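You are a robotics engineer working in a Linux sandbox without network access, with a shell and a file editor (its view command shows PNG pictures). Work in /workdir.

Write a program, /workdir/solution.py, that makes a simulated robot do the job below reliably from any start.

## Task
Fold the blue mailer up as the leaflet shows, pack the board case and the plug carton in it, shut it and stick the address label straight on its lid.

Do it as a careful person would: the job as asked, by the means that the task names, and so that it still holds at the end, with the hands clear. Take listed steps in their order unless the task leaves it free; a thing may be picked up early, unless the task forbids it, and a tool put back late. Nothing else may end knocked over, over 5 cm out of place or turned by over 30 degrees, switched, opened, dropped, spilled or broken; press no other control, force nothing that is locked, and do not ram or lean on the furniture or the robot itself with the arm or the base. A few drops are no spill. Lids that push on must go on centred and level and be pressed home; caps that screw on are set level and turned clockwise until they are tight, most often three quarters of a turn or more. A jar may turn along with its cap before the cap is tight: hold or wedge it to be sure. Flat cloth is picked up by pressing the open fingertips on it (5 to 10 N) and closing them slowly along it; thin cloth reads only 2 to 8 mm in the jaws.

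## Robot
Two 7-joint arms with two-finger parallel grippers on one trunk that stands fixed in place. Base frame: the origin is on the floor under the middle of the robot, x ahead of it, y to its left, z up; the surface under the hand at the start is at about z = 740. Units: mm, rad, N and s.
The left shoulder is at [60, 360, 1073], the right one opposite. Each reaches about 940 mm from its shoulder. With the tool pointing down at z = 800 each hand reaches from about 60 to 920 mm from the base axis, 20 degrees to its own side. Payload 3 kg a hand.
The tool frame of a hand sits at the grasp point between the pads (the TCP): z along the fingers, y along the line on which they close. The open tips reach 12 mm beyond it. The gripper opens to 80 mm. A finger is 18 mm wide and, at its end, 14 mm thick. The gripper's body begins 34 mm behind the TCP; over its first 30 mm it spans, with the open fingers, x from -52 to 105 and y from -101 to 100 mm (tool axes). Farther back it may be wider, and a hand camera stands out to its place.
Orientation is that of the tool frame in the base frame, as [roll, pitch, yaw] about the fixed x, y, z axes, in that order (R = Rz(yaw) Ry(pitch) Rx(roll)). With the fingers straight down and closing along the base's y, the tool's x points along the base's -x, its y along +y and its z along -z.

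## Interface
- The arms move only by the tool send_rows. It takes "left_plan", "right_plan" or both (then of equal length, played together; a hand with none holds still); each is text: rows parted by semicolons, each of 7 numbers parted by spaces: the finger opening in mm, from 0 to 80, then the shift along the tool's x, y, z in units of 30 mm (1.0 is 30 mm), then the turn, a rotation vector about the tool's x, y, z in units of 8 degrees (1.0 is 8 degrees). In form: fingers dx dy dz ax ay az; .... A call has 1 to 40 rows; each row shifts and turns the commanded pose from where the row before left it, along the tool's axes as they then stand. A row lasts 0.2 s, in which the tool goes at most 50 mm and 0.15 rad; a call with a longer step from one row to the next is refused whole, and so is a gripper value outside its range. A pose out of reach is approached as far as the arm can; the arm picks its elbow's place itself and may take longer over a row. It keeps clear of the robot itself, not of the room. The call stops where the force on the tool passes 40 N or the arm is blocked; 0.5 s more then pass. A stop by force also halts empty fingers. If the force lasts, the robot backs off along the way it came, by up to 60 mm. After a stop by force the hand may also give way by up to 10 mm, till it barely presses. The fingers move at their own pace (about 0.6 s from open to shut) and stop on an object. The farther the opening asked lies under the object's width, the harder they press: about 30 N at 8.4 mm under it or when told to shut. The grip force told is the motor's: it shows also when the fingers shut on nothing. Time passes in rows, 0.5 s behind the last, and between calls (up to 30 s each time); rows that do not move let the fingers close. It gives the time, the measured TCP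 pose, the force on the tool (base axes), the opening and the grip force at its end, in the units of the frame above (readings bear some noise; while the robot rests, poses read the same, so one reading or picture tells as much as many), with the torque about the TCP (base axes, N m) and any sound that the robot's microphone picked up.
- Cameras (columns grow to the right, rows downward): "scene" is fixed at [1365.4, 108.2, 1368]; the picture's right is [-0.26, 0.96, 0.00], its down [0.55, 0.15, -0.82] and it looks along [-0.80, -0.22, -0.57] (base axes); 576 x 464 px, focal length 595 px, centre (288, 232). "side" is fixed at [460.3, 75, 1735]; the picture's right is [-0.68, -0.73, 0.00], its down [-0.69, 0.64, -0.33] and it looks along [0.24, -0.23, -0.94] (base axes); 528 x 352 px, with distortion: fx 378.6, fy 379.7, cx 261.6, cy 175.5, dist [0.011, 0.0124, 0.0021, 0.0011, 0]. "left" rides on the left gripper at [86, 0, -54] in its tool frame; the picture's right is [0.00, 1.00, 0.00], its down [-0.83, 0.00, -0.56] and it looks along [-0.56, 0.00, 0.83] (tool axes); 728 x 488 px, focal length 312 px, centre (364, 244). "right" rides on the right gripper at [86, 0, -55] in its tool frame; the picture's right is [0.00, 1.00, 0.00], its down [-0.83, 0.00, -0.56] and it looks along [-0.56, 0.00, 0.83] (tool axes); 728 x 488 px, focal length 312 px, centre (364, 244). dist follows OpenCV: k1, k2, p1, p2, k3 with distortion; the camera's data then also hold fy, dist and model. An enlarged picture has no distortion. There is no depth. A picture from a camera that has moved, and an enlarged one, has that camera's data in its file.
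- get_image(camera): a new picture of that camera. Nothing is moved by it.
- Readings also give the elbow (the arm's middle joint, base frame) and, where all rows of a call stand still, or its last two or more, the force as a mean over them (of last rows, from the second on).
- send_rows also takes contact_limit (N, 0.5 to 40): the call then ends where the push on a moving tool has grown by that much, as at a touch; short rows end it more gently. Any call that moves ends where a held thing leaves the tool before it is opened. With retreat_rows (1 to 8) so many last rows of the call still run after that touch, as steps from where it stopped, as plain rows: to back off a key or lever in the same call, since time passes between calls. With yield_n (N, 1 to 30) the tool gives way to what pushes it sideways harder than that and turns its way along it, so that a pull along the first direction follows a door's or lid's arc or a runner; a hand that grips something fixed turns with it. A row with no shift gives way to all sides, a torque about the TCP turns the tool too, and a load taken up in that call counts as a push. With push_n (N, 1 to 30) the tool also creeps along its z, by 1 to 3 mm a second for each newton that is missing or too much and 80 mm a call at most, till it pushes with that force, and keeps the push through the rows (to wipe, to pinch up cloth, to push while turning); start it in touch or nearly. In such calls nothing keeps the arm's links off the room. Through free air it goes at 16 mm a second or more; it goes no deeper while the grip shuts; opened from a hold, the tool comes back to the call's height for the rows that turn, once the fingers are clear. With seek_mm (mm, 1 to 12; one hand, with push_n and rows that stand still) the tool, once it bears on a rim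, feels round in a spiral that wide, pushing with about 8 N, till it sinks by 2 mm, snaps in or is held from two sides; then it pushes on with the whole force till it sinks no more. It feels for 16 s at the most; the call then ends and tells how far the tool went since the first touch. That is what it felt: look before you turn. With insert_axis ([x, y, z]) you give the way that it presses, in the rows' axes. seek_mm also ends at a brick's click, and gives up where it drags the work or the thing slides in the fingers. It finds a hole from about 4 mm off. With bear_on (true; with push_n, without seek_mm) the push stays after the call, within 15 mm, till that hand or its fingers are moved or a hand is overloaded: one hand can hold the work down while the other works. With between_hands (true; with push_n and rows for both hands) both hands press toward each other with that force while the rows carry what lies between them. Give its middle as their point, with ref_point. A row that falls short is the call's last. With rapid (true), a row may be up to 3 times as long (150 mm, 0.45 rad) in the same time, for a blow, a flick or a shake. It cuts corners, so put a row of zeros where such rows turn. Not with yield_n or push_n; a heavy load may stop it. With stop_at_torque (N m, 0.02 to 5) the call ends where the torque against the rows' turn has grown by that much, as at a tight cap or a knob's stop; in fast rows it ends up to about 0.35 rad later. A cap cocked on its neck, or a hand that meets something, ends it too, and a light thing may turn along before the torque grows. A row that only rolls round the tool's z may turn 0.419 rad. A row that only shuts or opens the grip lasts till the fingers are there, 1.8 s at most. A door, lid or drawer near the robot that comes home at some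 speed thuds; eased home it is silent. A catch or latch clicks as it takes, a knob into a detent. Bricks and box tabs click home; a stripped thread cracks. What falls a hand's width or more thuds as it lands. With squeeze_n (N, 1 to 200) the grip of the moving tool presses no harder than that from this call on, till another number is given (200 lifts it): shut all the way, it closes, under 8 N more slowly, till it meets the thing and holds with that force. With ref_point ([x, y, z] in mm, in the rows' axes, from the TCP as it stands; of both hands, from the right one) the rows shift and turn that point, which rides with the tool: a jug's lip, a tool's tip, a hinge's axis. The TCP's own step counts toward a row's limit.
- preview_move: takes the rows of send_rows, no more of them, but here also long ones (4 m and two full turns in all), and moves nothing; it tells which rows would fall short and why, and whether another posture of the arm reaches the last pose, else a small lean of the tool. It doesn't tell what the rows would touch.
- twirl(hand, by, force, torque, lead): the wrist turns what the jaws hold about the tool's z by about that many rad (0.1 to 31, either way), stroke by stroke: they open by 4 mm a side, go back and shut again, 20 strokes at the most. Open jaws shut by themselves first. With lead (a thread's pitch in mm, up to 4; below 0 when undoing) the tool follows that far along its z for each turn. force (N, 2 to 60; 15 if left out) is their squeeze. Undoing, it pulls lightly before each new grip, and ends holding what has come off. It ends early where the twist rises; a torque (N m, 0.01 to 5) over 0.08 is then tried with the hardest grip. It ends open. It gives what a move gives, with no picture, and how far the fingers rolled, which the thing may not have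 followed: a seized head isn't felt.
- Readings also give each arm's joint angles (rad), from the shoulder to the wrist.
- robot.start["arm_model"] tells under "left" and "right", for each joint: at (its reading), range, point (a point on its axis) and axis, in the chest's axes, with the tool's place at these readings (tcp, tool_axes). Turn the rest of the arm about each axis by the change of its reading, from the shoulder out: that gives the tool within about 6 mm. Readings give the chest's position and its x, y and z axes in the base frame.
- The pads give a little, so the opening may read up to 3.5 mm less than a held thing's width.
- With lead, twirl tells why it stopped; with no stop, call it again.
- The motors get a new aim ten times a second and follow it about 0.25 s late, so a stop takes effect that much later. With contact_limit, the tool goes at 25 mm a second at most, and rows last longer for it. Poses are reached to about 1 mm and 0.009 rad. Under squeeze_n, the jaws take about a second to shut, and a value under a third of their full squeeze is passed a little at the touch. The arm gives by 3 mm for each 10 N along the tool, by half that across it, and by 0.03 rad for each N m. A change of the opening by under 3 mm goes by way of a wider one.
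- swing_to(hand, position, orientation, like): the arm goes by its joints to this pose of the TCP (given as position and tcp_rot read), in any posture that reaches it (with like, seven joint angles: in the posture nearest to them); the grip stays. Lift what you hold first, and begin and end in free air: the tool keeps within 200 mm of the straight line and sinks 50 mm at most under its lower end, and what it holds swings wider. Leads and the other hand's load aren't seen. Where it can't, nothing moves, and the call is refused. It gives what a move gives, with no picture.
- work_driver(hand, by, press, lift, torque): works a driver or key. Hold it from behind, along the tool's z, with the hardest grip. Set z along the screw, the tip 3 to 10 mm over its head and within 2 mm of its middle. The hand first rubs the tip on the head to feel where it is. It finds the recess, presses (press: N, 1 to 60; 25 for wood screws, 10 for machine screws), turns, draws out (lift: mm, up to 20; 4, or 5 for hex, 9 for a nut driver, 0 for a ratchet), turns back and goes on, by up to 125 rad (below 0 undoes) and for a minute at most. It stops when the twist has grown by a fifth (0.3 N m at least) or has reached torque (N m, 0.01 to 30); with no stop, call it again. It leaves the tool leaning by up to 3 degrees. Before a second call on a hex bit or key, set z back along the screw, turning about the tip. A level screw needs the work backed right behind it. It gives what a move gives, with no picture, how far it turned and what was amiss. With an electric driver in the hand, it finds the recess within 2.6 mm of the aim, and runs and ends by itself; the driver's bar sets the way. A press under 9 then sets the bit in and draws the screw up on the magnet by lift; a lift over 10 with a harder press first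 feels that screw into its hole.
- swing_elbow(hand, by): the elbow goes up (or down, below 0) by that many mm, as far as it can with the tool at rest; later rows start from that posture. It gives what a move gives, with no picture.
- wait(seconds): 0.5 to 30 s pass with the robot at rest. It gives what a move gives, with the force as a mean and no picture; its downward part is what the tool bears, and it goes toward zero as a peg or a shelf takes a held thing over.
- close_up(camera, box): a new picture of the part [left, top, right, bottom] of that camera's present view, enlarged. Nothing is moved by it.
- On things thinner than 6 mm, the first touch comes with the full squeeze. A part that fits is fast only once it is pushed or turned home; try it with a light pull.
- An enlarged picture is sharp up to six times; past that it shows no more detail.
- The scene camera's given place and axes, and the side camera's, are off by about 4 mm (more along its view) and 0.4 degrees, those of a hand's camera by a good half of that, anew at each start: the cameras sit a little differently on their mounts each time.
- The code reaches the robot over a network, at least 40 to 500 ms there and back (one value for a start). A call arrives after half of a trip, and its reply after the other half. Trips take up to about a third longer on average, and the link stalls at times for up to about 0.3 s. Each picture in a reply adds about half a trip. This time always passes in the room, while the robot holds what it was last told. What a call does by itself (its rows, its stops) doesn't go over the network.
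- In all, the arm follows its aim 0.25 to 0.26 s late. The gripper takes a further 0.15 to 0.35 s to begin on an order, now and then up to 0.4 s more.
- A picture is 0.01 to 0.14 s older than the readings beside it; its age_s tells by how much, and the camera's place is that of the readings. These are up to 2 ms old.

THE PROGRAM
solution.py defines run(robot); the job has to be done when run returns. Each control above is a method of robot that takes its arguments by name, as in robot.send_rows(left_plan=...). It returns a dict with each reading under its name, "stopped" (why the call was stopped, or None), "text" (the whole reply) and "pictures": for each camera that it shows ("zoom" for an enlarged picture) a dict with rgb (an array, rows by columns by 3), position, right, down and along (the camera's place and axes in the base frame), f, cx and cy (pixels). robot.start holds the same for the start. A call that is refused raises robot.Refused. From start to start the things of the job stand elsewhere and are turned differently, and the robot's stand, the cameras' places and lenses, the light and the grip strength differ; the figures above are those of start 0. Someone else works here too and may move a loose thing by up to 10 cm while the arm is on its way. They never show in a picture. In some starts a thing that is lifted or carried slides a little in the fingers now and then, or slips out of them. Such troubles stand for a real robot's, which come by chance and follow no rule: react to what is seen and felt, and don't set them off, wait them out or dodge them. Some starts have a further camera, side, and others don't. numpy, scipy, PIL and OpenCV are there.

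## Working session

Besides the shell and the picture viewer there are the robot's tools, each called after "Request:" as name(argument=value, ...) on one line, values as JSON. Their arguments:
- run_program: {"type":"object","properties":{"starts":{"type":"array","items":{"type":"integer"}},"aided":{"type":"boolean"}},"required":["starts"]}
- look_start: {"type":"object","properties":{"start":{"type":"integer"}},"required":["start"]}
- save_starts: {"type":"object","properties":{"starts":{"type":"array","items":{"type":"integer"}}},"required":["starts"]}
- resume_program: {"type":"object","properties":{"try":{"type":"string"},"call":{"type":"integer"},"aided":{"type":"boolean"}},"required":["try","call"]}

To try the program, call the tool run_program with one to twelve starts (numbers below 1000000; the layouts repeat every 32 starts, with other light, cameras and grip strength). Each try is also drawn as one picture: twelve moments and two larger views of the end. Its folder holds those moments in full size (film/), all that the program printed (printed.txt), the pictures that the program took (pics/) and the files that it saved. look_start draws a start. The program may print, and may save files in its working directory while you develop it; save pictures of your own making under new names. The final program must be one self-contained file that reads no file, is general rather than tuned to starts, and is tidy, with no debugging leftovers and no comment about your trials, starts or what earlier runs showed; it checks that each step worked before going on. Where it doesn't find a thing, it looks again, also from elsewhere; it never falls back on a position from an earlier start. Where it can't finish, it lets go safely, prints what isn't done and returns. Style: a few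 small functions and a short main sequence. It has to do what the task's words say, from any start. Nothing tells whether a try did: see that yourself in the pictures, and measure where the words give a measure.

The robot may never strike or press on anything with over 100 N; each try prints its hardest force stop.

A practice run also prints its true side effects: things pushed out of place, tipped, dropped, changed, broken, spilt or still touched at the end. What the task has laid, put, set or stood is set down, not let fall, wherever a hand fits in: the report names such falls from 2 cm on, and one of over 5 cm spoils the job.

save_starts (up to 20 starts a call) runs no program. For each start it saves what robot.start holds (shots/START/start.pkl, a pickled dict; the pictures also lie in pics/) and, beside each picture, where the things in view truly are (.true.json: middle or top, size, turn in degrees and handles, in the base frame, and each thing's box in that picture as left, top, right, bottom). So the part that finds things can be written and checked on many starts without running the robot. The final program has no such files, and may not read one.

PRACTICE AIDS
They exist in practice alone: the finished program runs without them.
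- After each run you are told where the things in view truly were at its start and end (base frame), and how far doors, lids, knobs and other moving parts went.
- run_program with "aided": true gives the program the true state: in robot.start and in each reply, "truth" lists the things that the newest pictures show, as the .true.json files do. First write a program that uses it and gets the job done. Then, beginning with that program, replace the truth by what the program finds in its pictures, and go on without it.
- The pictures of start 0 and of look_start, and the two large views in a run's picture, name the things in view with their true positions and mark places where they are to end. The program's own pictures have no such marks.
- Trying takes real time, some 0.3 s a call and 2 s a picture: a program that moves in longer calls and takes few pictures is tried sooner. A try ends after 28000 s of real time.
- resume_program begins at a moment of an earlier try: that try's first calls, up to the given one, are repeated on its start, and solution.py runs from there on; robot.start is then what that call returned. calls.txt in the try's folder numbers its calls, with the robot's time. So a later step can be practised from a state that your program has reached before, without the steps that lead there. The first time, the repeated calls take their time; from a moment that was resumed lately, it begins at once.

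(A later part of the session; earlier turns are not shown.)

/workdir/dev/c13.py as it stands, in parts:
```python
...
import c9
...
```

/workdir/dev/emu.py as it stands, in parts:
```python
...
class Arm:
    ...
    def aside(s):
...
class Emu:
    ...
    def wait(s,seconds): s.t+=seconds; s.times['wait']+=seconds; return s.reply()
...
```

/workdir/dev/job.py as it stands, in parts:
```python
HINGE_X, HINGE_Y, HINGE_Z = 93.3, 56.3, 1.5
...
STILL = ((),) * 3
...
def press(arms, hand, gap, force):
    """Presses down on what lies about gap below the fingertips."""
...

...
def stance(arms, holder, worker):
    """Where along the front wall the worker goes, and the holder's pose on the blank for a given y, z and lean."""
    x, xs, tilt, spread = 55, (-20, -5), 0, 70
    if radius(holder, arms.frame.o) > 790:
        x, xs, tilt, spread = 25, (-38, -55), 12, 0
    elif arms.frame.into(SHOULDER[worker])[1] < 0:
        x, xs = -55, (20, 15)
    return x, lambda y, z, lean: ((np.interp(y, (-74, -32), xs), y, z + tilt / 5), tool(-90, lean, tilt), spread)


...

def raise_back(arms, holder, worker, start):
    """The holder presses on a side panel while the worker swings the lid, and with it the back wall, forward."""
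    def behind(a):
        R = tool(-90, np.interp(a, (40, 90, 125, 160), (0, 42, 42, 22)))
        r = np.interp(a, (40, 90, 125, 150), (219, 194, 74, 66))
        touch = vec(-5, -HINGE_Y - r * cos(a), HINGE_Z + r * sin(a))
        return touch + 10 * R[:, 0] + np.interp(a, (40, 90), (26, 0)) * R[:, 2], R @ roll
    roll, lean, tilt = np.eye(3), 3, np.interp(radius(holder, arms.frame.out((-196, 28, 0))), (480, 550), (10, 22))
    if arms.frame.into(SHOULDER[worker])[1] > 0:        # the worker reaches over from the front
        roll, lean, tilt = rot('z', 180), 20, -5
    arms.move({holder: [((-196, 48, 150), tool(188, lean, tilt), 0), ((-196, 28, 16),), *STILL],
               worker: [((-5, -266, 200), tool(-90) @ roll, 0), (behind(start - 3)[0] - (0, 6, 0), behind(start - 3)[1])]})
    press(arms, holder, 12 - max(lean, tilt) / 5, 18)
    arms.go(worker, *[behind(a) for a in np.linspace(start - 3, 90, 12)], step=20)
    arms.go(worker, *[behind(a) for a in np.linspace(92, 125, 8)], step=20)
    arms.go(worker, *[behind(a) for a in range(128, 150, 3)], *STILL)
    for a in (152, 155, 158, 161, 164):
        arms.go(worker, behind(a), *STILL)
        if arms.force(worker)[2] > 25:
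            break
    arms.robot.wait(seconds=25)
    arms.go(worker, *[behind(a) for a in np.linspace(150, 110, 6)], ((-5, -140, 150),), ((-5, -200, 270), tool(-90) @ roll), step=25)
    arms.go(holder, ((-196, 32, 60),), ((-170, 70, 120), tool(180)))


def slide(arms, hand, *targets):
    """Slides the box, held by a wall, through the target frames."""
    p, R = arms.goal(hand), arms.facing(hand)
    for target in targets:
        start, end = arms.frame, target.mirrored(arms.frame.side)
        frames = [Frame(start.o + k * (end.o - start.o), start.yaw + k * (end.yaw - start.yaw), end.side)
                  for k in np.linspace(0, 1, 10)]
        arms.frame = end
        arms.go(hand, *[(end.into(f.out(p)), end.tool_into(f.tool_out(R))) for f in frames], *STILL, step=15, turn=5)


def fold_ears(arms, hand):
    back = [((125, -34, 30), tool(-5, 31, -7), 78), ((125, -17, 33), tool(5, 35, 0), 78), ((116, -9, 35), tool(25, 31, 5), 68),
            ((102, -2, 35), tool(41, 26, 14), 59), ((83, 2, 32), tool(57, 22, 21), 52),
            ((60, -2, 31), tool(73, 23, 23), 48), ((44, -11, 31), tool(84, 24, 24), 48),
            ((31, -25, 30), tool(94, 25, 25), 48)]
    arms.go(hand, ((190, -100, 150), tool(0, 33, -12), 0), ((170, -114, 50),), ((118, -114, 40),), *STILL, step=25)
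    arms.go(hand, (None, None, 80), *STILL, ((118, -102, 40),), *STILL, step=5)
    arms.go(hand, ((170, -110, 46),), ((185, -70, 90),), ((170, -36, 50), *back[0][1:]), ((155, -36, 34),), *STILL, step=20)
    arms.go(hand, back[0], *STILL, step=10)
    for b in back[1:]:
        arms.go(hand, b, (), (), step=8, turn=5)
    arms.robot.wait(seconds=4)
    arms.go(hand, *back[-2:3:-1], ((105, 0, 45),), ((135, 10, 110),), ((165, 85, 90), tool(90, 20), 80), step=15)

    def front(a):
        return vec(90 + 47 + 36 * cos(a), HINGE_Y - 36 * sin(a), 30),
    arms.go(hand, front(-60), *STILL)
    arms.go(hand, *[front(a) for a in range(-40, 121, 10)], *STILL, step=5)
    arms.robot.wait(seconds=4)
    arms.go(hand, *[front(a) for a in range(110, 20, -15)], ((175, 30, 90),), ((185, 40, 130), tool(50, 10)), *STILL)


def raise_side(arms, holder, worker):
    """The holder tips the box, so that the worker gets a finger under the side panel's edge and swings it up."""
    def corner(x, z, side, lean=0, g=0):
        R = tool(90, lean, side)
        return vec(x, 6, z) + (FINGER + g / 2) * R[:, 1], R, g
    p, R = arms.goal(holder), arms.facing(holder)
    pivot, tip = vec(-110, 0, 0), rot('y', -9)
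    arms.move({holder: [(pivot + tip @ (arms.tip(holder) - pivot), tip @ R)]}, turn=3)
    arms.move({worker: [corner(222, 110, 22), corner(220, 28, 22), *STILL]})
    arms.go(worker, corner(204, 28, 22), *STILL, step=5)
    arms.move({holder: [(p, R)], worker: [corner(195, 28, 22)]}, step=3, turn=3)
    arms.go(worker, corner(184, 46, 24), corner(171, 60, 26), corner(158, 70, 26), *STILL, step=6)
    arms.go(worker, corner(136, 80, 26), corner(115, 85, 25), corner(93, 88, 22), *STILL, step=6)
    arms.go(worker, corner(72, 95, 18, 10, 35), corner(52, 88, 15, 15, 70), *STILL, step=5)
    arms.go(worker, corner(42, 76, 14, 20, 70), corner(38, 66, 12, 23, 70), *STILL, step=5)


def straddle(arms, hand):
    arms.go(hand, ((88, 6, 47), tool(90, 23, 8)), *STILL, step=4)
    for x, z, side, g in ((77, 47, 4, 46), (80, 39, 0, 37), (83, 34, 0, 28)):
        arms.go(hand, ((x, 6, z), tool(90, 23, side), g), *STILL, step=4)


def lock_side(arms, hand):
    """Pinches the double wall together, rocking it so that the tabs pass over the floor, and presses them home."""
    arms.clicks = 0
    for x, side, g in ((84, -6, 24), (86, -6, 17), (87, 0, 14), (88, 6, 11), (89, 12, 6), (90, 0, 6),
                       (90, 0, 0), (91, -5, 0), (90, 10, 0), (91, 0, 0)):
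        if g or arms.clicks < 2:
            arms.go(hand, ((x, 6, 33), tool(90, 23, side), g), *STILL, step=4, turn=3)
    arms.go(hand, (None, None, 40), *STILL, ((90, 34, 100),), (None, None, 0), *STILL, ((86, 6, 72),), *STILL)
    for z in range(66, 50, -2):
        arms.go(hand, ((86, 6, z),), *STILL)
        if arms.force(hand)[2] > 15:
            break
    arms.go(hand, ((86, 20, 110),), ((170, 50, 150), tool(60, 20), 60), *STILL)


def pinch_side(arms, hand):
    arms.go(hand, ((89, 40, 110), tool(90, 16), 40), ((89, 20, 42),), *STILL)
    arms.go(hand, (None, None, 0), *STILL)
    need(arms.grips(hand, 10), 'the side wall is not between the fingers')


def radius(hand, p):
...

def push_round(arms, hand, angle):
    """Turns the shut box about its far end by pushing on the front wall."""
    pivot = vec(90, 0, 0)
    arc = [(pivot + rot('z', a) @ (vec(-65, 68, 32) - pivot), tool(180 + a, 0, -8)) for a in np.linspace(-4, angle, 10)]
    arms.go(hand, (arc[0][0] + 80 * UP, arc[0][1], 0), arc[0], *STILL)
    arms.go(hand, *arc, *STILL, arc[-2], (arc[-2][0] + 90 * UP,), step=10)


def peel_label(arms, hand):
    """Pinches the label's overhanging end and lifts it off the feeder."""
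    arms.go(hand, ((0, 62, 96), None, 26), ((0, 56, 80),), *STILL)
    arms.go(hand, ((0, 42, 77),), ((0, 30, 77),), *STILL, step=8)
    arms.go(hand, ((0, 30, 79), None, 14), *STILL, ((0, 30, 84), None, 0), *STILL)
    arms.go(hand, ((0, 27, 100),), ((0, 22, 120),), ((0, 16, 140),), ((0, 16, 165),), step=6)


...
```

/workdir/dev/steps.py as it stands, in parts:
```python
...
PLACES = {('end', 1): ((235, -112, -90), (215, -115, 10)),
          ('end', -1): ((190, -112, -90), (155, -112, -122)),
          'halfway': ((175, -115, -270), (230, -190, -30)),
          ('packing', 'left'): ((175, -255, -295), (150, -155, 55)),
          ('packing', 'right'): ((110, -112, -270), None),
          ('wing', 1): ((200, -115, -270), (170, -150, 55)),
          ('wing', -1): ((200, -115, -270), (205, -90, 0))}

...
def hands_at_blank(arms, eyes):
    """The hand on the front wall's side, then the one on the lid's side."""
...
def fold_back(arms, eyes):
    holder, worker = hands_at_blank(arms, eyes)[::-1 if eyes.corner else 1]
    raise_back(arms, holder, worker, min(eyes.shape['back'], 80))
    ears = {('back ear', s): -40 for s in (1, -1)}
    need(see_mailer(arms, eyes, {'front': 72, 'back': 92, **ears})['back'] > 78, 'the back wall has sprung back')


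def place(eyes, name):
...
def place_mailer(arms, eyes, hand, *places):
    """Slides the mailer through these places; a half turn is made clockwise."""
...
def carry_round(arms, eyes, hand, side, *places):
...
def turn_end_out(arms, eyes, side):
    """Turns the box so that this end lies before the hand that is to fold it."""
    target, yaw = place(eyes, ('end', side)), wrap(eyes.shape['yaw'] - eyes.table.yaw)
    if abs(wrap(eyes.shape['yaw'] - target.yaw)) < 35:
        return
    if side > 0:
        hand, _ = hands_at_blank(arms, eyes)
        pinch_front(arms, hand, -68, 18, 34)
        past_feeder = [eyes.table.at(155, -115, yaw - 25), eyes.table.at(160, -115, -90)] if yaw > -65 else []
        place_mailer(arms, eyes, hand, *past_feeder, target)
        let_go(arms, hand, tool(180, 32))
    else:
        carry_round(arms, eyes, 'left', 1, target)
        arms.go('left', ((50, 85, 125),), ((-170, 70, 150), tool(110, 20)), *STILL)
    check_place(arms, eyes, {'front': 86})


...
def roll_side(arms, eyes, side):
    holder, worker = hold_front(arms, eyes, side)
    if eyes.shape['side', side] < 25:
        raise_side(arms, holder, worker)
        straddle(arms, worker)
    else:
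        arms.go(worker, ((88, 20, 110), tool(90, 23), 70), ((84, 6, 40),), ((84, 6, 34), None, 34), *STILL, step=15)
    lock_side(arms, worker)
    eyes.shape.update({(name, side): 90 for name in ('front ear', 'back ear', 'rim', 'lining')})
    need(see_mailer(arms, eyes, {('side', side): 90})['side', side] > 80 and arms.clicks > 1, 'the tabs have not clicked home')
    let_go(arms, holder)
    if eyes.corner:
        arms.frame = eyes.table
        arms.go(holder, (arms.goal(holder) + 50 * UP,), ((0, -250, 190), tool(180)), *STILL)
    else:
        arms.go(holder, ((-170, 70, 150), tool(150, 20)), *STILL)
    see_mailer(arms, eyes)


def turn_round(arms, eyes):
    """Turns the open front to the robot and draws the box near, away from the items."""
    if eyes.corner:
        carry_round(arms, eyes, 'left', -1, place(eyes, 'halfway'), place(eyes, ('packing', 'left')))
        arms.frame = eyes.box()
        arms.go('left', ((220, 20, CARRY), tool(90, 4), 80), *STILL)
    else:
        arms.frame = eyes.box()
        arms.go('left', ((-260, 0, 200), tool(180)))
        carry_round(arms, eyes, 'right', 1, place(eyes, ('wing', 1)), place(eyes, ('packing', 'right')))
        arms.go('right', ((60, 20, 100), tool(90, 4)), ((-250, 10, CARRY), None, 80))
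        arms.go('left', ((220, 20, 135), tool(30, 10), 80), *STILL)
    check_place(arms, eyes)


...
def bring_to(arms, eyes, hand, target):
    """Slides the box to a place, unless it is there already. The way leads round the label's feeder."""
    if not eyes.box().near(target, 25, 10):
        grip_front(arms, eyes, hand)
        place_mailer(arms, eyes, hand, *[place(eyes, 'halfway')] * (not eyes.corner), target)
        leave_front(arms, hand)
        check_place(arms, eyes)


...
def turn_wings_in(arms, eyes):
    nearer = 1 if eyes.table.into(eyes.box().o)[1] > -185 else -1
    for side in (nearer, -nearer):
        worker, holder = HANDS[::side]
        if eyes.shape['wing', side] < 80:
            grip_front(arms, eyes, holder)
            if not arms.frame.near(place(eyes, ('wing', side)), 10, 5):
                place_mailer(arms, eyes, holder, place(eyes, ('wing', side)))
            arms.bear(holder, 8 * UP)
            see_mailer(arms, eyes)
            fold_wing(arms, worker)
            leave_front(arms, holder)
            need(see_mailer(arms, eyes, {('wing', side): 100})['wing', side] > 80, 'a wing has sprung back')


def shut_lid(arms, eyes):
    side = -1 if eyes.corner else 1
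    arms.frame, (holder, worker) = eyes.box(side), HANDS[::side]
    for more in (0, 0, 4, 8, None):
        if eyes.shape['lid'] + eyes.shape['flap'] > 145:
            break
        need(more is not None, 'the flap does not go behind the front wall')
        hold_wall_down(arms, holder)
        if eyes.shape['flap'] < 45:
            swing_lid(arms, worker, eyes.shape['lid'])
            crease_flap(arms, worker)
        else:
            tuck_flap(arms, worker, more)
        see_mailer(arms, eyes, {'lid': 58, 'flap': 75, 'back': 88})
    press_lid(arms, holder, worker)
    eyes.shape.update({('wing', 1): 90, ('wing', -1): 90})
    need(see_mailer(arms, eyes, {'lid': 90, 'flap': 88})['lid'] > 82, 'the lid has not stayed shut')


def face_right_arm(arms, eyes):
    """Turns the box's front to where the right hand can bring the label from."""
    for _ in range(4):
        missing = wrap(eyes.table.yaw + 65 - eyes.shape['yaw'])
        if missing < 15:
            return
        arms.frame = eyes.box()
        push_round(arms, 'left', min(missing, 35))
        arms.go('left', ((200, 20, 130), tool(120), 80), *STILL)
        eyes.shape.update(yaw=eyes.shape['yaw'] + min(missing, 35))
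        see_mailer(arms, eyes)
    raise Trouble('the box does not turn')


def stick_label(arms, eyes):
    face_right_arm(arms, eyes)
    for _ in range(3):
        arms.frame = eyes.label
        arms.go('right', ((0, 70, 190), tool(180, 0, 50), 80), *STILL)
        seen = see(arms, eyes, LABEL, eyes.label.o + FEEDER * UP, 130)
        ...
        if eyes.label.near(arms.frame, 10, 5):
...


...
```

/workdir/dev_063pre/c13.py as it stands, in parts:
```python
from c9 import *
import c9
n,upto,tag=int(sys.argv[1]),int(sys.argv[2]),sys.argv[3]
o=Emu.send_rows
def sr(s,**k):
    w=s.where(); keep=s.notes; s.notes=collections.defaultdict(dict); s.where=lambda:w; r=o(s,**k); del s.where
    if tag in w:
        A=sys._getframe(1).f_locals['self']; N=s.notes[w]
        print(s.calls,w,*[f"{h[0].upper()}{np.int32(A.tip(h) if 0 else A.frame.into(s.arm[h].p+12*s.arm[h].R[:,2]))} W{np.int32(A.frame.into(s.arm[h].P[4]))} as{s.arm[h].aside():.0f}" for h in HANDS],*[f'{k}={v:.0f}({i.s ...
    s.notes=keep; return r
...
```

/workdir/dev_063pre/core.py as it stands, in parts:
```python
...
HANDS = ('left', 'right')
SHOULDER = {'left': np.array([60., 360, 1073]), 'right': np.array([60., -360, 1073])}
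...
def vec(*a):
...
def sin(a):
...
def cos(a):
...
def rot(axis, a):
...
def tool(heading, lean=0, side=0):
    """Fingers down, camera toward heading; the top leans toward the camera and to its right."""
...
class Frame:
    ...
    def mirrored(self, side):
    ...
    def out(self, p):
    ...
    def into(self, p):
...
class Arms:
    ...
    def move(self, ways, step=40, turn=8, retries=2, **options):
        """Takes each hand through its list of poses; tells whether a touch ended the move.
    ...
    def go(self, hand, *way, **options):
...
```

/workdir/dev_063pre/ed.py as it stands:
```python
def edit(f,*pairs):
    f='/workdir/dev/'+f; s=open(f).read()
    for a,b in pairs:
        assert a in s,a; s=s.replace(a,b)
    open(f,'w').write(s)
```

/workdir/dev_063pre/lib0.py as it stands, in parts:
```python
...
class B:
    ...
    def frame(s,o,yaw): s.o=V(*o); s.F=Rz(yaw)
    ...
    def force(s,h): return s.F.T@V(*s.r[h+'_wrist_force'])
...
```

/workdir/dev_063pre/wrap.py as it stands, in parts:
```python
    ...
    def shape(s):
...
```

```bash
cd /workdir/dev && cat > /tmp/e.py <<'E'
import sys,re; sys.path.insert(0,'/workdir/dev')
from ed import edit
s=open('job.py').read()
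a=s.index('def raise_back'); b=s.index('def slide')
s=s[:a]+'''def raise_back(arms, holder, worker, start, x, side):
    """The holder presses on a side panel while the worker swings the lid, and with it the back wall, forward."""
    def behind(a):
        R = tool(-90, np.interp(a, (40, 90, 125, 160), (0, 42, 42, 22)), side)
        r = np.interp(a, (40, 90, 125, 150), (219, 194, 74, 66))
        touch = vec(x, -HINGE_Y - r * cos(a), HINGE_Z + r * sin(a))
        return touch + 10 * R[:, 0] + np.interp(a, (40, 90), (26, 0)) * R[:, 2], R
    tilt = np.interp(radius(holder, arms.frame.out((-196, 28, 0))), (480, 550), (10, 22))
    arms.move({holder: [((-196, 48, 150), tool(188, 3, tilt), 0), ((-196, 28, 16),), *STILL],
               worker: [((x, -266, 200), tool(-90, 0, side), 0), (behind(start - 3)[0] - (0, 6, 0), behind(start - 3)[1])]})
    press(arms, holder, 12 - tilt / 5, 20)
    arms.go(worker, *[behind(a) for a in np.linspace(start - 3, 90, 12)], step=20)
    arms.go(worker, *[behind(a) for a in np.linspace(92, 125, 8)], step=20)
    arms.go(worker, *[behind(a) for a in range(128, 150, 3)], *STILL)
    for a in (152, 155, 158, 161, 164):
        arms.go(worker, behind(a), *STILL)
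        if arms.force(worker)[2] > 25:
            break
    arms.robot.wait(seconds=25)
    arms.go(worker, *[behind(a) for a in np.linspace(150, 110, 6)], ((x, -140, 150),), ((3 * x, -200, 270), tool(-90)), step=25)
    arms.go(holder, ((-196, 32, 60),), ((-170, 70, 120), tool(180)))


'''+s[b:]
a=s.index('def push_round'); b=s.index('def peel_label')
s=s[:a]+s[b:]
open('job.py','w').write(s)
edit('job.py',("55, (-20, -5), 0, 70","55, (0, -20, -5), 0, 70"),("25, (-38, -55), 12, 0","25, (-120, -38, -55), 12, 0"),("-55, (20, 15)","-55, (20, 20, 15)"),("(-74, -32), xs","(-200, -80, -32), xs"))
s=open('steps.py').read()
a=s.index('def face_right_arm'); b=s.index('def stick_label')
s=s[:a]+s[b:]
open('steps.py','w').write(s)
edit('steps.py',("    face_right_arm(arms, eyes)\n",""),
("""    holder, worker = hands_at_blank(arms, eyes)[::-1 if eyes.corner else 1]
    raise_back(arms, holder, worker, min(eyes.shape['back'], 80))
""","""    holder, worker = hands_at_blank(arms, eyes)
    if eyes.corner:
        arms.frame = arms.frame.mirrored(-arms.frame.side)
    raise_back(arms, holder, worker, min(eyes.shape['back'], 80), *((45, -15) if eyes.corner else (-5, 0)))
"""),
("""(155, -112, -122)),
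          'halfway': ((175, -115, -270), (230, -190, -30)),
          ('packing', 'left'): ((175, -255, -295), (150, -155, 55)),
          ('packing', 'right'): ((110, -112, -270), None),
          ('wing', 1): ((200, -115, -270), (170, -150, 55)),
          ('wing', -1): ((200, -115, -270), (205, -90, 0))}""",
"""(225, -150, 128)),
          'halfway': ((175, -115, -270), (255, -115, 55)),
          ('packing', 'left'): ((175, -255, -295), (150, -155, 55)),
          ('packing', 'right'): ((110, -112, -270), None),
          'wings': ((200, -115, -270), (195, -125, 50)),
          'closing': ((200, -115, -270), (270, -210, 55))}"""),
("""        carry_round(arms, eyes, 'left', 1, target)
        arms.go('left', ((50, 85, 125),), ((-170, 70, 150), tool(110, 20)), *STILL)
""","""        carry_round(arms, eyes, 'left', 1, place(eyes, 'halfway'), target)
        arms.go('left', ((50, 85, 115),), ((-170, 70, 150), tool(150, 20)), *STILL)
"""),
("((0, -250, 190), tool(180))","((-50, -360, 150), tool(180))"),
("carry_round(arms, eyes, 'left', -1, place(eyes, 'halfway'), place(eyes, ('packing', 'left')))","carry_round(arms, eyes, 'left', -1, place(eyes, ('packing', 'left')))"),
("place(eyes, ('wing', 1))","place(eyes, 'closing')"),("place(eyes, ('wing', side))","place(eyes, 'wings')"),
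("*[place(eyes, 'halfway')] * (not eyes.corner)","place(eyes, 'halfway')"),
("""    side = -1 if eyes.corner else 1
    arms.frame, (holder""","""    if eyes.shape['lid'] < 20:
        bring_to(arms, eyes, 'left', place(eyes, 'closing'))
    side = -1 if eyes.corner else 1
    arms.frame, (holder"""))
edit('c13.py',("as{s.arm[h].aside():.0f}\" for h in HANDS]","q{np.round(s.arm[h].q,1).tolist()}\".replace(', ',' ') for h in HANDS if h+'_plan' in k]"),(" W{np.int32(A.frame.into(s.arm[h].P[4]))}",""),("if tag in w:","if re.search(tag,w) and s.calls>=int((sys.argv+[0])[4]):"),("import c9\n","import c9,re\n"))
E
python3 /tmp/e.py; cd /workdir && time C=c15 W=2000 dev/em 14 18 27
```

```text
== 14 t1114 calls 351['l', 'l'] fold_front lift_edge: arms=25(cam/wrist#18) fold_front raise_front: arms=9(palm/palm#26) table=1(l.palm#26) fold_back raise_back: cardh=-15(r.cam#35) roll_side1 lock_side: reach=-64(l#104) joint=0(lq7#104) turn_ears_in-1 pinch_side: reach=-49(l#108) joint=0(lq7#108) turn_ears_in-1 slide: reach=-39(l#112) joint=0(lq5#111) turn_ears_in-1 let_go: reach=-69(l#113) joint=0(lq5#113) turn_ears_in-1 turn_end_out: reach=-426(l#116) jump=-194(lq6#116) arms=-38(wrist/palm#116) joint=0(lq5#114) cardh=3(l.palm#116) turn_ears_in-1 pinch_front: arms=-69(elbow/l6#117) turn_ears_in-1 fold_ears: reach=-127(l#119) jump=-61(lq4#135) joint=1(lq4#124) roll_side-1 raise_side: reach=-121(l#149) arms=-31(elbow/l6#146) joint=2(lq7#154) roll_side-1 straddle: joint=0(lq7#156) roll_side-1 lock_side: joint=0(lq7#159) roll_side-1 roll_side: arms=38(elbow/l6#181) turn_round pinch_side: joint=5(lq7#183) turn_round slide: joint=7(lq7#185) turn_round let_go: arms=11(palm/palm#187) pack54 fetch: card=-11(l.wrist#192) pack54 draw_nearer: card=-19(l.fore#195) turn_wings_in fold_wing: feeder=-7(r.cam#267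) shut_lid crease_flap: arms=22(wrist/wrist#290) shut_lid tuck_flap: arms=38(wrist/wrist#302)
[unflip before pack ('board case', -29, 54) ]== 18 t1031 calls 339['l', 'l'] fold_front crease_back: feeder=10(r.palm#12) fold_front raise_front: arms=18(palm/palm#27) table=1(l.palm#27) fold_back raise_back: joint=2(lq7#35) turn_ears_in-1 slide: joint=2(lq5#111) turn_ears_in-1 let_go: joint=1(lq5#113) turn_ears_in-1 turn_end_out: reach=-358(l#116) jump=-159(lq6#116) arms=-72(fore/wrist#116) joint=1(lq6#114) feeder=10(l.fing#116 turn_ears_in-1 fold_ears: joint=0(lq7#134) roll_side-1 raise_side: arms=33(upper/l6#141) roll_side-1 lock_side: joint=4(lq7#176) roll_side-1 let_go: arms=29(elbow/fore2#178) roll_side-1 roll_side: arms=3(elbow/fore2#179) turn_round pinch_side: joint=11(lq7#180) turn_round slide: feeder=-0(l.cam#184) label=-1(l.cam#184) turn_round let_go: jump=-104(lq3#186) arms=11(palm/palm#186) feeder=11(l.palm#186) label=3(l.fing#186) turn_round turn_round: joint=1(lq1#187) pack54 put_in: feeder=2(l.palm#202) turn_wings_in grip_front: joint=9(lq4#243) turn_wings_in pinch_front: joint=10(lq4#244) turn_wings_in fold_wing: feeder=-7(r.cam#256) turn_wings_in let_go: joint=12(lq4#257) shut_lid grip_front: joint=8(lq4#259) shut_lid pinch_front: joint=10(lq4#260) shut_lid swing_lid: arms=29(wrist/wrist#271) shut_lid crease_flap: arms=23(wrist/wrist#272) shut_lid tuck_flap: arms=22(wrist/wrist#291) stick_label stick_label: arms=-9(shoulder/wrist#303) stick_label peel_label: arms=10(shoulder/wrist#305)
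[unflip before turn_ears_in (1,) ][unflip before roll_side (1,) ][unflip before turn_ears_in (-1,) ][unflip before roll_side (-1,) ]== 27 t1125 calls 392['l', 'l'] fold_front lift_edge: arms=33(cam/wrist#17) fold_front raise_front: arms=18(palm/palm#25) table=1(l.palm#25) fold_back raise_back: reach=-22(r#42) jump=-108(rq5#42) joint=6(lq7#33) turn_ears_in1 pinch_front: reach=-161(r#44) jump=-67(rq5#44) arms=-10(wrist/l6#44) joint=0(rq3#44) cardh=-15(r.palm#4 turn_ears_in1 slide: reach=-176(r#46) arms=11(wrist/l6#46) joint=0(rq3#46) roll_side1 raise_side: reach=-95(r#77) arms=-15(upper/l6#73) carton=3(l.fing#75) roll_side1 let_go: reach=-96(r#106) roll_side1 roll_side: reach=-258(r#107) cardh=-11(r.palm#107) turn_ears_in-1 pinch_side: arms=-52(fore/l6#109) turn_ears_in-1 slide: arms=-79(fore2/wrist#113) joint=0(lq6#113) turn_ears_in-1 let_go: reach=-13(l#114) arms=-74(fore2/wrist#114) joint=0(lq5#114) turn_ears_in-1 turn_end_out: reach=-445(l#117) jump=-50(lq3#117) arms=-62(fore2/fore2#117) joint=0(lq5#115) turn_ears_in-1 pinch_front: reach=-323(r#119) jump=-66(rq5#119) arms=-71(fore2/fore2#119) joint=6(rq2#119) cardh=1(r. turn_ears_in-1 fold_ears: reach=-770(l#137) jump=-146(lq1#137) joint=0(lq7#121) feeder=-16(l.palm#133) label=-6(l.wrist#121) tab roll_side-1 raise_side: reach=-306(l#150) arms=-83(fore/l6#157) joint=0(lq6#150) table=-31(l.palm#157) roll_side-1 straddle: reach=-167(l#158) joint=1(lq6#158) roll_side-1 lock_side: reach=-166(l#181) jump=-137(lq5#162) joint=0(lq5#162) roll_side-1 let_go: reach=-301(r#182) arms=-58(l6/l6#182) roll_side-1 roll_side: reach=-315(r#184) jump=-50(rq5#184) arms=-60(l6/l6#184) joint=10(rq2#184) turn_round pinch_side: reach=-151(l#186) arms=-50(upper/wrist#186) joint=0(lq5#186) turn_round slide: reach=-52(l#188) arms=-48(upper/wrist#188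) joint=0(lq5#188) feeder=11(l.palm#189) turn_round let_go: arms=-4(palm/fing#190) turn_round turn_round: arms=-86(l6/l7#191) joint=1(lq5#191) pack54 stand_by: reach=-80(l#192) arms=12(fore2/l6#19
real	0m47.794s
user	1m5.207s
sys	0m0.639s
```

```bash
cd /workdir/dev && export OMP_NUM_THREADS=1 OPENBLAS_NUM_THREADS=1; python3 c13.py 18 7 'raise_back|pinch_side|slide|let_go|turn_end|lock_side<roll_side|roll_side<' | grep -v "^ " | awk '!/lock_side/ || /=/ ' | sed 's/<[a-z_]*//' | cut -c1-190 | head -60
```

```text
33 raise_back L[-182   53  145] q[-0.1 0.3 -0.4 2.2 0.8 0.7 -3.2] R[  38 -267   75] q[0.6 1.1 0.2 1.1 -0.2 0.7 -1.7]
34 raise_back L[-195   27   15] q[-0.2 0.6 -0.2 2.0 1.0 0.6 -3.6] R[  38 -267   75] q[0.6 1.1 0.2 1.1 -0.2 0.7 -1.7] joint=4(lq7)
35 raise_back L[-195   28    1] q[-0.2 0.7 -0.2 2.0 1.0 0.6 -3.6] joint=2(lq7)
36 raise_back R[ 45 -63 188] q[0.4 1.0 0.7 1.2 0.3 0.8 -1.8]
37 raise_back R[ 45 -21  55] q[0.5 1.2 0.6 1.2 0.2 0.7 -1.8]
38 raise_back R[44 -8 31] q[0.7 1.2 0.5 1.2 0.1 0.6 -1.7]
39 raise_back R[44 -6 28] q[0.7 1.2 0.4 1.1 0.1 0.6 -1.7]
40 raise_back R[44 -5 25] q[0.7 1.2 0.4 1.1 0.1 0.6 -1.6]
41 raise_back R[44 -4 22] q[0.7 1.2 0.4 1.1 0.1 0.6 -1.6]
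42 raise_back R[44 -3 19] q[0.7 1.2 0.4 1.1 0.1 0.6 -1.6]
43 raise_back R[45 -2 15] q[0.8 1.2 0.4 1.1 0.1 0.6 -1.6]
44 raise_back R[ 135 -200  269] q[0.5 0.6 0.4 1.4 -0.2 1.2 -1.6]
45 raise_back L[-170   70  120] q[0.2 0.3 -0.6 2.3 0.3 0.6 -2.9] joint=6(lq7)
48 slide R[-60  56  35] q[1.2 1.0 -0.0 1.4 -0.2 0.3 0.4]
106 let_go R[-92  67  96] q[1.2 0.8 -0.0 1.6 -0.3 0.3 0.4]
107 roll_side R[ -50 -360  150] q[0.7 0.3 0.1 2.2 -0.0 0.7 0.0]
108 pinch_side L[89 20 42] q[-0.2 0.3 0.0 2.5 1.1 0.2 -1.9]
109 pinch_side L[89 20 42] q[-0.2 0.3 0.0 2.5 1.1 0.2 -1.9]
110 slide L[88 20 42] q[-0.2 0.4 0.1 2.5 1.7 -0.0 -1.7]
111 slide L[92 -3 41] q[0.6 0.5 -0.4 2.4 2.8 -0.3 -1.4] joint=2(lq5)
112 slide L[89 20 42] q[0.5 0.5 -0.3 2.3 2.8 -0.4 -1.2] joint=2(lq5)
113 let_go L[ 88  50 109] q[0.6 0.3 -0.4 2.3 2.8 -0.6 -1.1] joint=1(lq5)
114 turn_end_out L[-10 132  81] q[0.8 0.6 -0.4 2.0 2.8 -0.6 -3.4] reach=-194(l) arms=6(wrist/l7) joint=1(lq6)
116 turn_end_out L[-169   70  150] q[0.3 0.6 -0.2 1.7 -0.0 1.2 -3.6] reach=-358(l) jump=-159(lq6) arms=-72(fore/wrist) joint=1(lq6) feeder=10(l.fing) label=5(l.cam)
178 let_go R[-91  67  98] q[1.4 0.9 -0.3 1.3 -0.4 0.8 1.7] arms=29(elbow/fore2)
179 roll_side R[ -50 -360  150] q[0.7 0.3 0.0 2.2 -0.0 0.7 -0.0] arms=3(elbow/fore2)
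== 18 t558 calls 179
[]
```

```bash
cd /workdir/dev && export OMP_NUM_THREADS=1 OPENBLAS_NUM_THREADS=1; python3 c13.py 27 3 'raise_back|raise_front' 26 | sed 's/<[a-z_]*//' | cut -c1-190 | head -40; python3 c13.py 14 5 'lock_side|straddle' 78 | sed 's/<[a-z_]*//' | cut -c1-150 | awk 'NR%3==0 || /=/' | head -20
```

```text
27 raise_front L[24 28 11] q[0.1 0.4 -0.2 2.5 2.0 0.6 -0.8]
29 raise_front L[ 25 125  89] q[0.1 -0.0 -0.4 2.8 1.6 0.5 -0.7] arms=24(palm/palm)
30 raise_front R[-120 -199  262] q[0.4 0.7 0.4 1.4 -0.2 1.0 -1.8]
31 raise_back L[-182   54  145] q[-0.0 0.2 -0.4 2.4 0.8 0.6 -3.0] R[  45 -264   76] q[0.6 1.4 0.1 0.5 -0.0 1.0 -2.0] reach=-10(r)
32 raise_back L[-195   28   16] q[-0.1 0.6 -0.2 2.2 1.2 0.5 -3.6] R[  44 -264   76] q[0.7 1.4 0.1 0.5 0.0 1.0 -2.0] reach=-15(r) joint=10(lq7)
33 raise_back L[-195   28    1] q[-0.1 0.6 -0.2 2.2 1.2 0.5 -3.6] joint=6(lq7)
34 raise_back R[ 35 -67 187] q[0.5 1.1 0.5 0.8 0.3 1.2 -1.9] reach=-17(r)
35 raise_back R[ 35 -25  54] q[0.6 1.3 0.5 0.9 0.3 1.0 -2.0]
36 raise_back R[ 35 -12  29] q[0.7 1.2 0.4 1.0 0.2 0.8 -2.0]
37 raise_back R[ 35 -11  26] q[0.7 1.2 0.4 1.0 0.2 0.8 -1.9]
38 raise_back R[35 -9 24] q[0.7 1.2 0.4 1.1 0.2 0.8 -1.9]
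39 raise_back R[35 -8 21] q[0.7 1.2 0.3 1.1 0.2 0.7 -1.9]
40 raise_back R[35 -7 18] q[0.7 1.2 0.3 1.1 0.2 0.7 -1.9]
41 raise_back R[35 -6 14] q[0.7 1.2 0.3 1.1 0.2 0.7 -1.9]
42 raise_back R[ 109 -209  272] q[0.5 1.4 1.7 0.4 -1.6 1.8 -1.8] reach=-22(r) jump=-108(rq5)
43 raise_back L[-169   70  120] q[0.3 0.2 -0.6 2.4 0.3 0.6 -2.6]
== 27 t179 calls 43
[]
  fold_front raise_front: arms=18(palm/palm#26) table=1(l.palm#26)
79 lock_side L[88  6 33] q[-0.7 1.0 1.0 2.0 2.0 -0.5 -2.8] arms=36(palm/cam) joint=8(lq6)
80 lock_side L[89  6 33] q[-0.7 1.1 1.0 1.8 2.3 -0.6 -3.2] joint=2(lq6)
81 lock_side L[90  6 33] q[-0.4 0.7 0.7 2.0 2.2 -0.3 -2.9] arms=36(palm/cam) joint=7(lq6)
84 lock_side L[91  6 33] q[-0.1 0.6 0.4 2.0 2.3 -0.2 -2.7] arms=30(palm/cam)
85 lock_side L[90  5 33] q[-0.7 1.0 1.0 1.8 2.2 -0.5 -3.1] arms=33(palm/cam) joint=5(lq6)
87 lock_side L[91  6 33] q[-0.4 0.7 0.6 1.9 2.6 -0.3 -3.2] arms=37(palm/cam)
88 lock_side L[86  5 72] q[-0.4 0.7 0.7 1.9 2.6 -0.3 -3.2] arms=36(palm/cam)
90 lock_side L[85  6 65] q[-0.4 0.7 0.6 1.9 2.6 -0.3 -3.2] arms=35(palm/cam)
92 lock_side L[86  6 64] q[-0.4 0.7 0.6 1.9 2.6 -0.3 -3.2] arms=35(palm/cam)
94 lock_side L[86  6 62] q[-0.4 0.7 0.6 1.9 2.6 -0.3 -3.2] arms=34(palm/cam)
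96 lock_side L[86  6 60] q[-0.4 0.7 0.6 1.9 2.6 -0.3 -3.2] arms=34(palm/cam)
98 lock_side L[86  6 58] q[-0.4 0.7 0.6 1.9 2.6 -0.3 -3.2] arms=34(palm/cam)
100 lock_side L[86  6 56] q[-0.4 0.7 0.6 1.9 2.6 -0.3 -3.2] arms=34(palm/cam)
102 lock_side L[86  6 54] q[-0.4 0.7 0.6 1.9 2.6 -0.3 -3.2] arms=34(palm/cam)
103 lock_side L[86  6 52] q[-0.4 0.7 0.6 1.9 2.6 -0.3 -3.2] arms=34(palm/cam)
104 lock_side L[147  56 130] q[-1.0 0.8 1.1 2.0 2.3 -0.5 -3.6] reach=-64(l) arms=36(palm/cam) joint=0(lq7)
== 14 t348 calls 107
  fold_back raise_back: cardh=-15(r.cam#35)
  roll_side1 lock_side: joint=0(lq7#105)
```

```bash
cd /workdir/dev && cat > /tmp/e.py <<'E'
import sys,re; sys.path.insert(0,'/workdir/dev')
from ed import edit
edit('job.py',
("def raise_back(arms, holder, worker, start, x, side):","def raise_back(arms, holder, worker, start, x, side, tilt):"),
("""    tilt = np.interp(radius(holder, arms.frame.out((-196, 28, 0))), (480, 550), (10, 22))
""",""),
("(0, 42, 42, 22)), side)","(0, 42, 42, 22)), side * np.interp(a, (90, 125), (1, .7)))"),
("((3 * x, -200, 270), tool(-90))","((2 * x, -200, 260), tool(-90, 0, side))"),
("def fold_ears(arms, hand):\n",'''def forward(arms, hand):
    """How far a hand leans toward the box's front; an arm that comes from behind has to clear the upright lid."""
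    return 23 if arms.frame.into(SHOULDER[hand])[1] < 0 else 10


def fold_ears(arms, hand):
'''),
("((165, 85, 90), tool(90, 20), 80)","((165, 85, 90), tool(90, forward(arms, hand) - 3), 80)"),
("corner(72, 95, 18, 10, 35), corner(52, 88, 15, 15, 70)","corner(72, 95, 18, lean - 13, 35), corner(52, 88, 15, lean - 8, 70)"),
("corner(42, 76, 14, 20, 70), corner(38, 66, 12, 23, 70)","corner(42, 76, 14, lean - 3, 70), corner(38, 66, 12, lean, 70)"),
("    pivot, tip = vec(-110, 0, 0), rot('y', -9)\n","    pivot, tip, lean = vec(-110, 0, 0), rot('y', -9), forward(arms, worker)\n"),
("def straddle(arms, hand):\n","def straddle(arms, hand):\n    lean = forward(arms, hand)\n"),
("tool(90, 23, 8)","tool(90, lean, 8)"),("((x, 6, z), tool(90, 23, side), g)","((x, 6, z), tool(90, lean, side), g)"),
("((x, 6, 33), tool(90, 23, side), g)","((x, 6, 33), tool(90, forward(arms, hand), side), g)"),
("((170, 50, 150), tool(60, 20), 60)","((170, 50, 150), tool(60, forward(arms, hand) - 3), 60)"),
("((89, 40, 110), tool(90, 16), 40)","((89, 40, 110), tool(90, forward(arms, hand) - 7), 40)"))
edit('steps.py',
("""    raise_back(arms, holder, worker, min(eyes.shape['back'], 80), *((45, -15) if eyes.corner else (-5, 0)))
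""","""    tilt = np.interp(radius(holder, arms.frame.out((-196, 28, 0))), (480, 550), (10, 22))
    raise_back(arms, holder, worker, min(eyes.shape['back'], 80), *((52, -21, 8) if eyes.corner else (-5, 0, tilt)))
"""),
("(225, -150, 128)","(165, -135, -118)"),("(255, -115, 55)","(230, -190, -30)"),
("""        carry_round(arms, eyes, 'left', 1, place(eyes, 'halfway'), target)
        arms.go('left', ((50, 85, 115),), ((-170, 70, 150), tool(150, 20)), *STILL)
""","""        carry_round(arms, eyes, 'left', 1, target)
        arms.go('left', ((50, 85, 115),), ((-170, 70, 130), tool(150, 20)), *STILL)
"""),
("carry_round(arms, eyes, 'left', -1, place(eyes, ('packing', 'left')))","carry_round(arms, eyes, 'left', -1, place(eyes, 'halfway'), place(eyes, ('packing', 'left')))"),
("place_mailer(arms, eyes, hand, place(eyes, 'halfway'), target)","place_mailer(arms, eyes, hand, *[place(eyes, 'halfway')] * (not eyes.corner), target)"),
("tool(90, 23), 70)","tool(90, forward(arms, worker)), 70)"))
E
python3 /tmp/e.py; cd /workdir && time C=c15 W=2000 dev/em 14 18 27
```

```text
== 14 t1101 calls 380['l', 'l'] fold_front lift_edge: arms=25(cam/wrist#18) fold_front raise_front: arms=9(palm/palm#26) table=1(l.palm#26) turn_ears_in-1 slide: card=-8(l.wrist#100) turn_ears_in-1 let_go: card=-7(l.wrist#101) roll_side-1 raise_side: jump=-91(lq1#123) joint=6(lq7#123) turn_round let_go: arms=11(palm/palm#170) pack54 fetch: card=-5(l.wrist#175) pack54 draw_nearer: card=-16(l.fore#177) turn_wings_in fold_wing: feeder=-7(r.cam#268) shut_lid crease_flap: arms=19(wrist/wrist#302) shut_lid tuck_flap: arms=34(wrist/wrist#322)
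== 18 t1085 calls 388['l', 'l'] fold_front crease_back: feeder=10(r.palm#12) fold_front raise_front: arms=18(palm/palm#27) table=1(l.palm#27) roll_side1 straddle: card=3(l.wrist#87) roll_side1 lock_side: card=-9(l.wrist#89) roll_side1 let_go: arms=40(shoulder/fore#108) roll_side1 roll_side: arms=31(shoulder/wrist#109) turn_ears_in-1 pinch_side: card=13(l.wrist#110) turn_ears_in-1 slide: card=-8(l.wrist#113) turn_ears_in-1 let_go: card=-3(l.wrist#114) turn_ears_in-1 fold_ears: joint=7(lq7#128) roll_side-1 raise_side: jump=-152(lq1#135) joint=3(lq7#135) turn_round slide: arms=-54(wrist/palm#185) joint=0(lq6#184) feeder=11(l.palm#185) turn_round let_go: arms=-62(wrist/palm#186) joint=0(lq6#186) feeder=11(l.palm#186) label=3(l.fing#186) turn_round turn_round: arms=24(wrist/wrist#187) joint=3(lq6#187) pack54 stand_by: reach=-60(l#189) jump=-51(lq3#189) joint=0(lq5#189) cardh=-3(l.palm#189) pack54 fetch: reach=-121(l#190) joint=0(lq5#190) pack54 take: reach=-119(l#194) joint=0(lq5#191) pack54 pack: reach=-110(l#195) joint=0(lq5#195) pack54 put_in: joint=0(lq5#196) feeder=2(l.palm#203) card=-38(l.wrist#203) pack40 stand_by: reach=-68(l#207) joint=0(lq5#207) cardh=-6(l.palm#207) pack40 fetch: reach=-197(l#208) joint=0(lq5#208) pack40 take: reach=-192(l#210) jump=-79(lq3#210) joint=0(lq5#210) pack40 pack: reach=-110(l#214) joint=0(lq5#214) pack40 put_in: joint=0(lq5#215) card=-39(l.wrist#222) turn_wings_in grip_front: reach=-177(l#254) arms=32(wrist/l7#254) joint=0(lq7#254) turn_wings_in pinch_front: reach=-145(l#256) jump=-135(lq1#256) arms=23(wrist/l7#256) joint=0(lq5#256) card=-10(l.wri turn_wings_in fold_wing: reach=-357(l#230) jump=-89(lq5#230) arms=-35(palm/l6#248) joint=0(lq5#230) feeder=-7(r.cam#269) turn_wings_in let_go: reach=-32(l#270) joint=0(lq6#270) card=-9(l.wrist#270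) turn_wings_in leave_front: reach=-114(l#272) joint=0(lq6#272) shut_lid grip_front: reach=-132(l#274) joint=0(lq6#274) shut_lid pinch_front: reach=-146(l#276) jump=-135(lq1#276) joint=0(lq5#276) 
== 27 t1069 calls 376['l', 'l'] fold_front lift_edge: arms=33(cam/wrist#17) fold_front raise_front: arms=18(palm/palm#25) table=1(l.palm#25) roll_side1 raise_side: carton=3(l.fing#73) roll_side1 straddle: card=10(l.wrist#82) roll_side1 lock_side: card=1(l.wrist#84) turn_ears_in-1 slide: card=-8(l.wrist#108) turn_ears_in-1 let_go: card=-4(l.wrist#109) roll_side-1 raise_side: jump=-119(lq1#130) joint=1(lq7#130) turn_round slide: arms=-36(wrist/palm#180) feeder=11(l.palm#180) turn_round let_go: arms=-41(wrist/palm#181) joint=8(lq6#181) turn_round turn_round: arms=17(wrist/wrist#182) joint=2(lq6#182) pack54 stand_by: reach=-75(l#183) joint=0(lq5#183) cardh=-7(l.palm#183) pack54 fetch: reach=-168(l#184) joint=0(lq5#184) cardh=-11(l.cam#184) pack54 take: reach=-170(l#186) joint=0(lq5#185) pack54 pack: reach=-155(l#189) joint=0(lq5#189) pack54 put_in: reach=-8(l#199) joint=0(lq5#190) card=-39(l.wrist#197) pack40 stand_by: reach=-71(l#201) joint=0(lq5#201) cardh=-4(l.palm#201) pack40 fetch: reach=-95(l#202) joint=0(lq5#202) pack40 take: reach=-92(l#206) joint=0(lq5#203) pack40 pack: reach=-88(l#207) joint=0(lq5#207) pack40 put_in: joint=0(lq5#208) card=-38(l.wrist#215) turn_wings_in grip_front: reach=-169(l#247) arms=39(wrist/l7#247) joint=0(lq7#247) turn_wings_in pinch_front: reach=-160(l#248) jump=-89(lq1#248) arms=13(wrist/wrist#248) joint=0(lq5#248) card=-1(l.wr turn_wings_in fold_wing: reach=-334(l#223) jump=-82(lq5#223) arms=-39(palm/l6#241) joint=0(lq5#223) feeder=-17(r.cam#261) label= turn_wings_in let_go: reach=-50(l#262) joint=0(lq7#262) card=5(l.wrist#262) turn_wings_in leave_front: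 reach=-119(l#264) joint=0(lq7#264) shut_lid grip_front: reach=-129(l#266) joint=0(lq7#266) shut_lid pinch_front: reach=-160(l#267) jump=-89(lq1#267) joint=0(lq5#267) card=-1(l.wrist#269) shut_lid slide: reach=-56(l#271) joint=0(lq7#271) card=-7(l.wrist#271) shut_lid let_go: reach=-75(l#272) joint=0(lq7#272) shut_lid leave_front: reach=-129(l#274) joint=0(lq7#274) shut_lid swing_lid: r
real	0m40.628s
user	0m57.191s
sys	0m0.455s
```

```bash
cd /workdir/dev && export OMP_NUM_THREADS=1 OPENBLAS_NUM_THREADS=1; python3 c13.py 18 8 '.' 80 | grep -v "^ " | awk '($1>=84&&$1<=89)||($1>=106&&$1<=137)||$1>=176' | sed 's/<[a-z_]*//' | cut -c1-150 | awk '!(/fold_ears/ && NR%2)' | head -70
```

```text
84 straddle L[87  6 47] q[-0.0 0.3 -0.2 2.4 0.7 0.4 -1.5]
85 straddle L[77  6 47] q[-0.0 0.3 -0.2 2.5 0.8 0.3 -1.5] arms=36(palm/cam)
86 straddle L[79  6 39] q[-0.0 0.4 -0.1 2.5 0.8 0.2 -1.6] arms=33(palm/cam) card=8(l.wrist)
87 straddle L[82  6 33] q[-0.0 0.4 -0.1 2.5 0.9 0.2 -1.6] arms=35(palm/cam) card=3(l.wrist)
88 lock_side L[84  5 33] q[-0.1 0.4 -0.0 2.5 1.0 0.1 -1.7] arms=28(wrist/l7) card=-9(l.wrist)
89 lock_side L[86  6 32] q[-0.1 0.4 -0.0 2.5 1.0 0.1 -1.6] arms=30(wrist/l7) card=-9(l.wrist)
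106 lock_side L[85  6 51] q[0.0 0.3 -0.2 2.5 0.8 0.3 -1.5]
107 lock_side L[170  49 150] q[-0.0 0.2 -0.4 2.4 0.3 0.6 -1.8]
108 let_go R[-92  67  96] q[1.5 0.9 -0.3 1.6 0.3 0.3 0.1] arms=40(shoulder/fore)
109 roll_side R[ -50 -360  149] q[1.2 0.3 -0.5 2.2 0.2 0.7 -0.2] arms=31(shoulder/wrist)
110 pinch_side L[88 20 42] q[0.1 0.4 -0.3 2.5 0.5 0.3 -1.3] card=13(l.wrist)
111 pinch_side L[88 20 42] q[0.1 0.4 -0.3 2.5 0.5 0.3 -1.3]
112 slide L[70 52 42] q[0.1 0.3 0.0 2.5 0.1 0.4 -2.4] card=-8(l.wrist)
113 slide L[88 19 42] q[0.1 0.3 0.1 2.5 -0.0 0.3 -2.6] card=-8(l.wrist)
114 let_go L[ 88  34 111] q[0.0 0.1 0.1 2.5 0.0 0.5 -2.7] card=-3(l.wrist)
115 turn_end_out L[-170   70  129] q[-0.3 0.1 -0.2 2.4 0.4 0.9 -2.6]
116 pinch_front R[-52  65  40] q[0.8 1.2 0.1 1.1 0.6 0.7 -1.5]
117 pinch_front R[-52  56  40] q[0.8 1.1 0.1 1.1 0.7 0.7 -1.5]
119 fold_ears L[ 117 -102   39] q[-0.3 0.1 -0.2 2.8 0.9 0.7 -2.6] cardh=4(l.cam)
121 fold_ears L[125 -34  30] q[-0.3 0.2 -0.1 2.7 1.0 0.7 -2.6]
123 fold_ears L[116  -8  35] q[-0.3 0.3 -0.1 2.6 0.9 0.7 -2.9]
125 fold_ears L[82  1 32] q[-0.3 0.3 0.0 2.6 1.0 0.6 -3.4]
127 fold_ears L[ 44 -11  31] q[-0.3 0.3 0.0 2.5 0.7 0.8 -3.5] arms=32(palm/cam) joint=11(lq7) cardh=-2(l.cam)
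129 fold_ears L[165  85  89] q[-0.3 0.3 -0.1 2.3 0.0 0.9 -3.2] arms=28(palm/cam) joint=9(lq7) cardh=-4(l.cam)
131 fold_ears L[152  23  30] q[-0.3 0.3 -0.1 2.5 0.0 0.7 -3.2]
133 fold_ears L[185  40 130] q[-0.3 0.0 -0.2 2.6 0.1 0.7 -2.7]
134 raise_side R[-58  56  48] q[0.7 1.1 0.3 1.2 0.8 0.6 -1.7]
135 raise_side L[232   6  22] q[-1.7 0.5 0.8 2.6 -0.2 0.4 -3.5] jump=-152(lq1) joint=3(lq7)
136 raise_side L[216   5  22] q[-1.7 0.5 0.9 2.7 -0.2 0.3 -3.5] joint=12(lq7)
137 raise_side L[207   5  22] q[-1.7 0.5 0.9 2.7 -0.2 0.3 -3.5] R[-52  56  40] q[0.8 1.1 0.1 1.1 0.7 0.7 -1.5]
176 lock_side L[86  5 51] q[-0.9 0.3 0.6 2.5 -0.2 0.8 -2.9] arms=33(palm/cam)
177 lock_side L[170  50 150] q[-1.0 0.1 0.6 2.4 0.1 1.0 -2.8] arms=35(palm/cam)
178 let_go R[-91  67  98] q[0.8 1.0 0.1 1.3 0.7 0.7 -1.5]
179 roll_side R[ -50 -360  150] q[1.2 0.3 -0.4 2.2 0.2 0.7 -0.2]
180 pinch_side L[89 19 41] q[-0.9 0.3 0.6 2.5 -0.3 0.6 -2.8]
181 pinch_side L[89 19 41] q[-0.9 0.3 0.6 2.5 -0.3 0.6 -2.8]
182 slide L[94 41 42] q[-0.9 0.3 0.8 2.8 0.4 0.2 -2.1]
183 slide L[89 20 42] q[-0.8 0.3 0.8 2.8 0.6 0.1 -1.9]
184 slide L[79 26 41] q[-0.4 0.6 0.9 2.6 1.3 -0.6 -1.0] arms=-40(wrist/palm) joint=0(lq6) feeder=11(l.palm)
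185 slide L[88 20 41] q[-0.2 0.6 0.8 2.5 1.5 -0.6 -0.9] arms=-54(wrist/palm) joint=1(lq6) feeder=11(l.palm)
186 let_go L[ 88  50 109] q[-0.3 0.3 1.0 2.6 1.9 -0.5 -1.2] arms=-62(wrist/palm) joint=0(lq6) feeder=11(l.palm) label=3(l.fing)
187 turn_round L[220  20  91] q[-1.2 0.5 0.9 2.3 2.4 -0.5 -2.7] arms=24(wrist/wrist) joint=3(lq6)
== 18 t566 calls 188
[]
```

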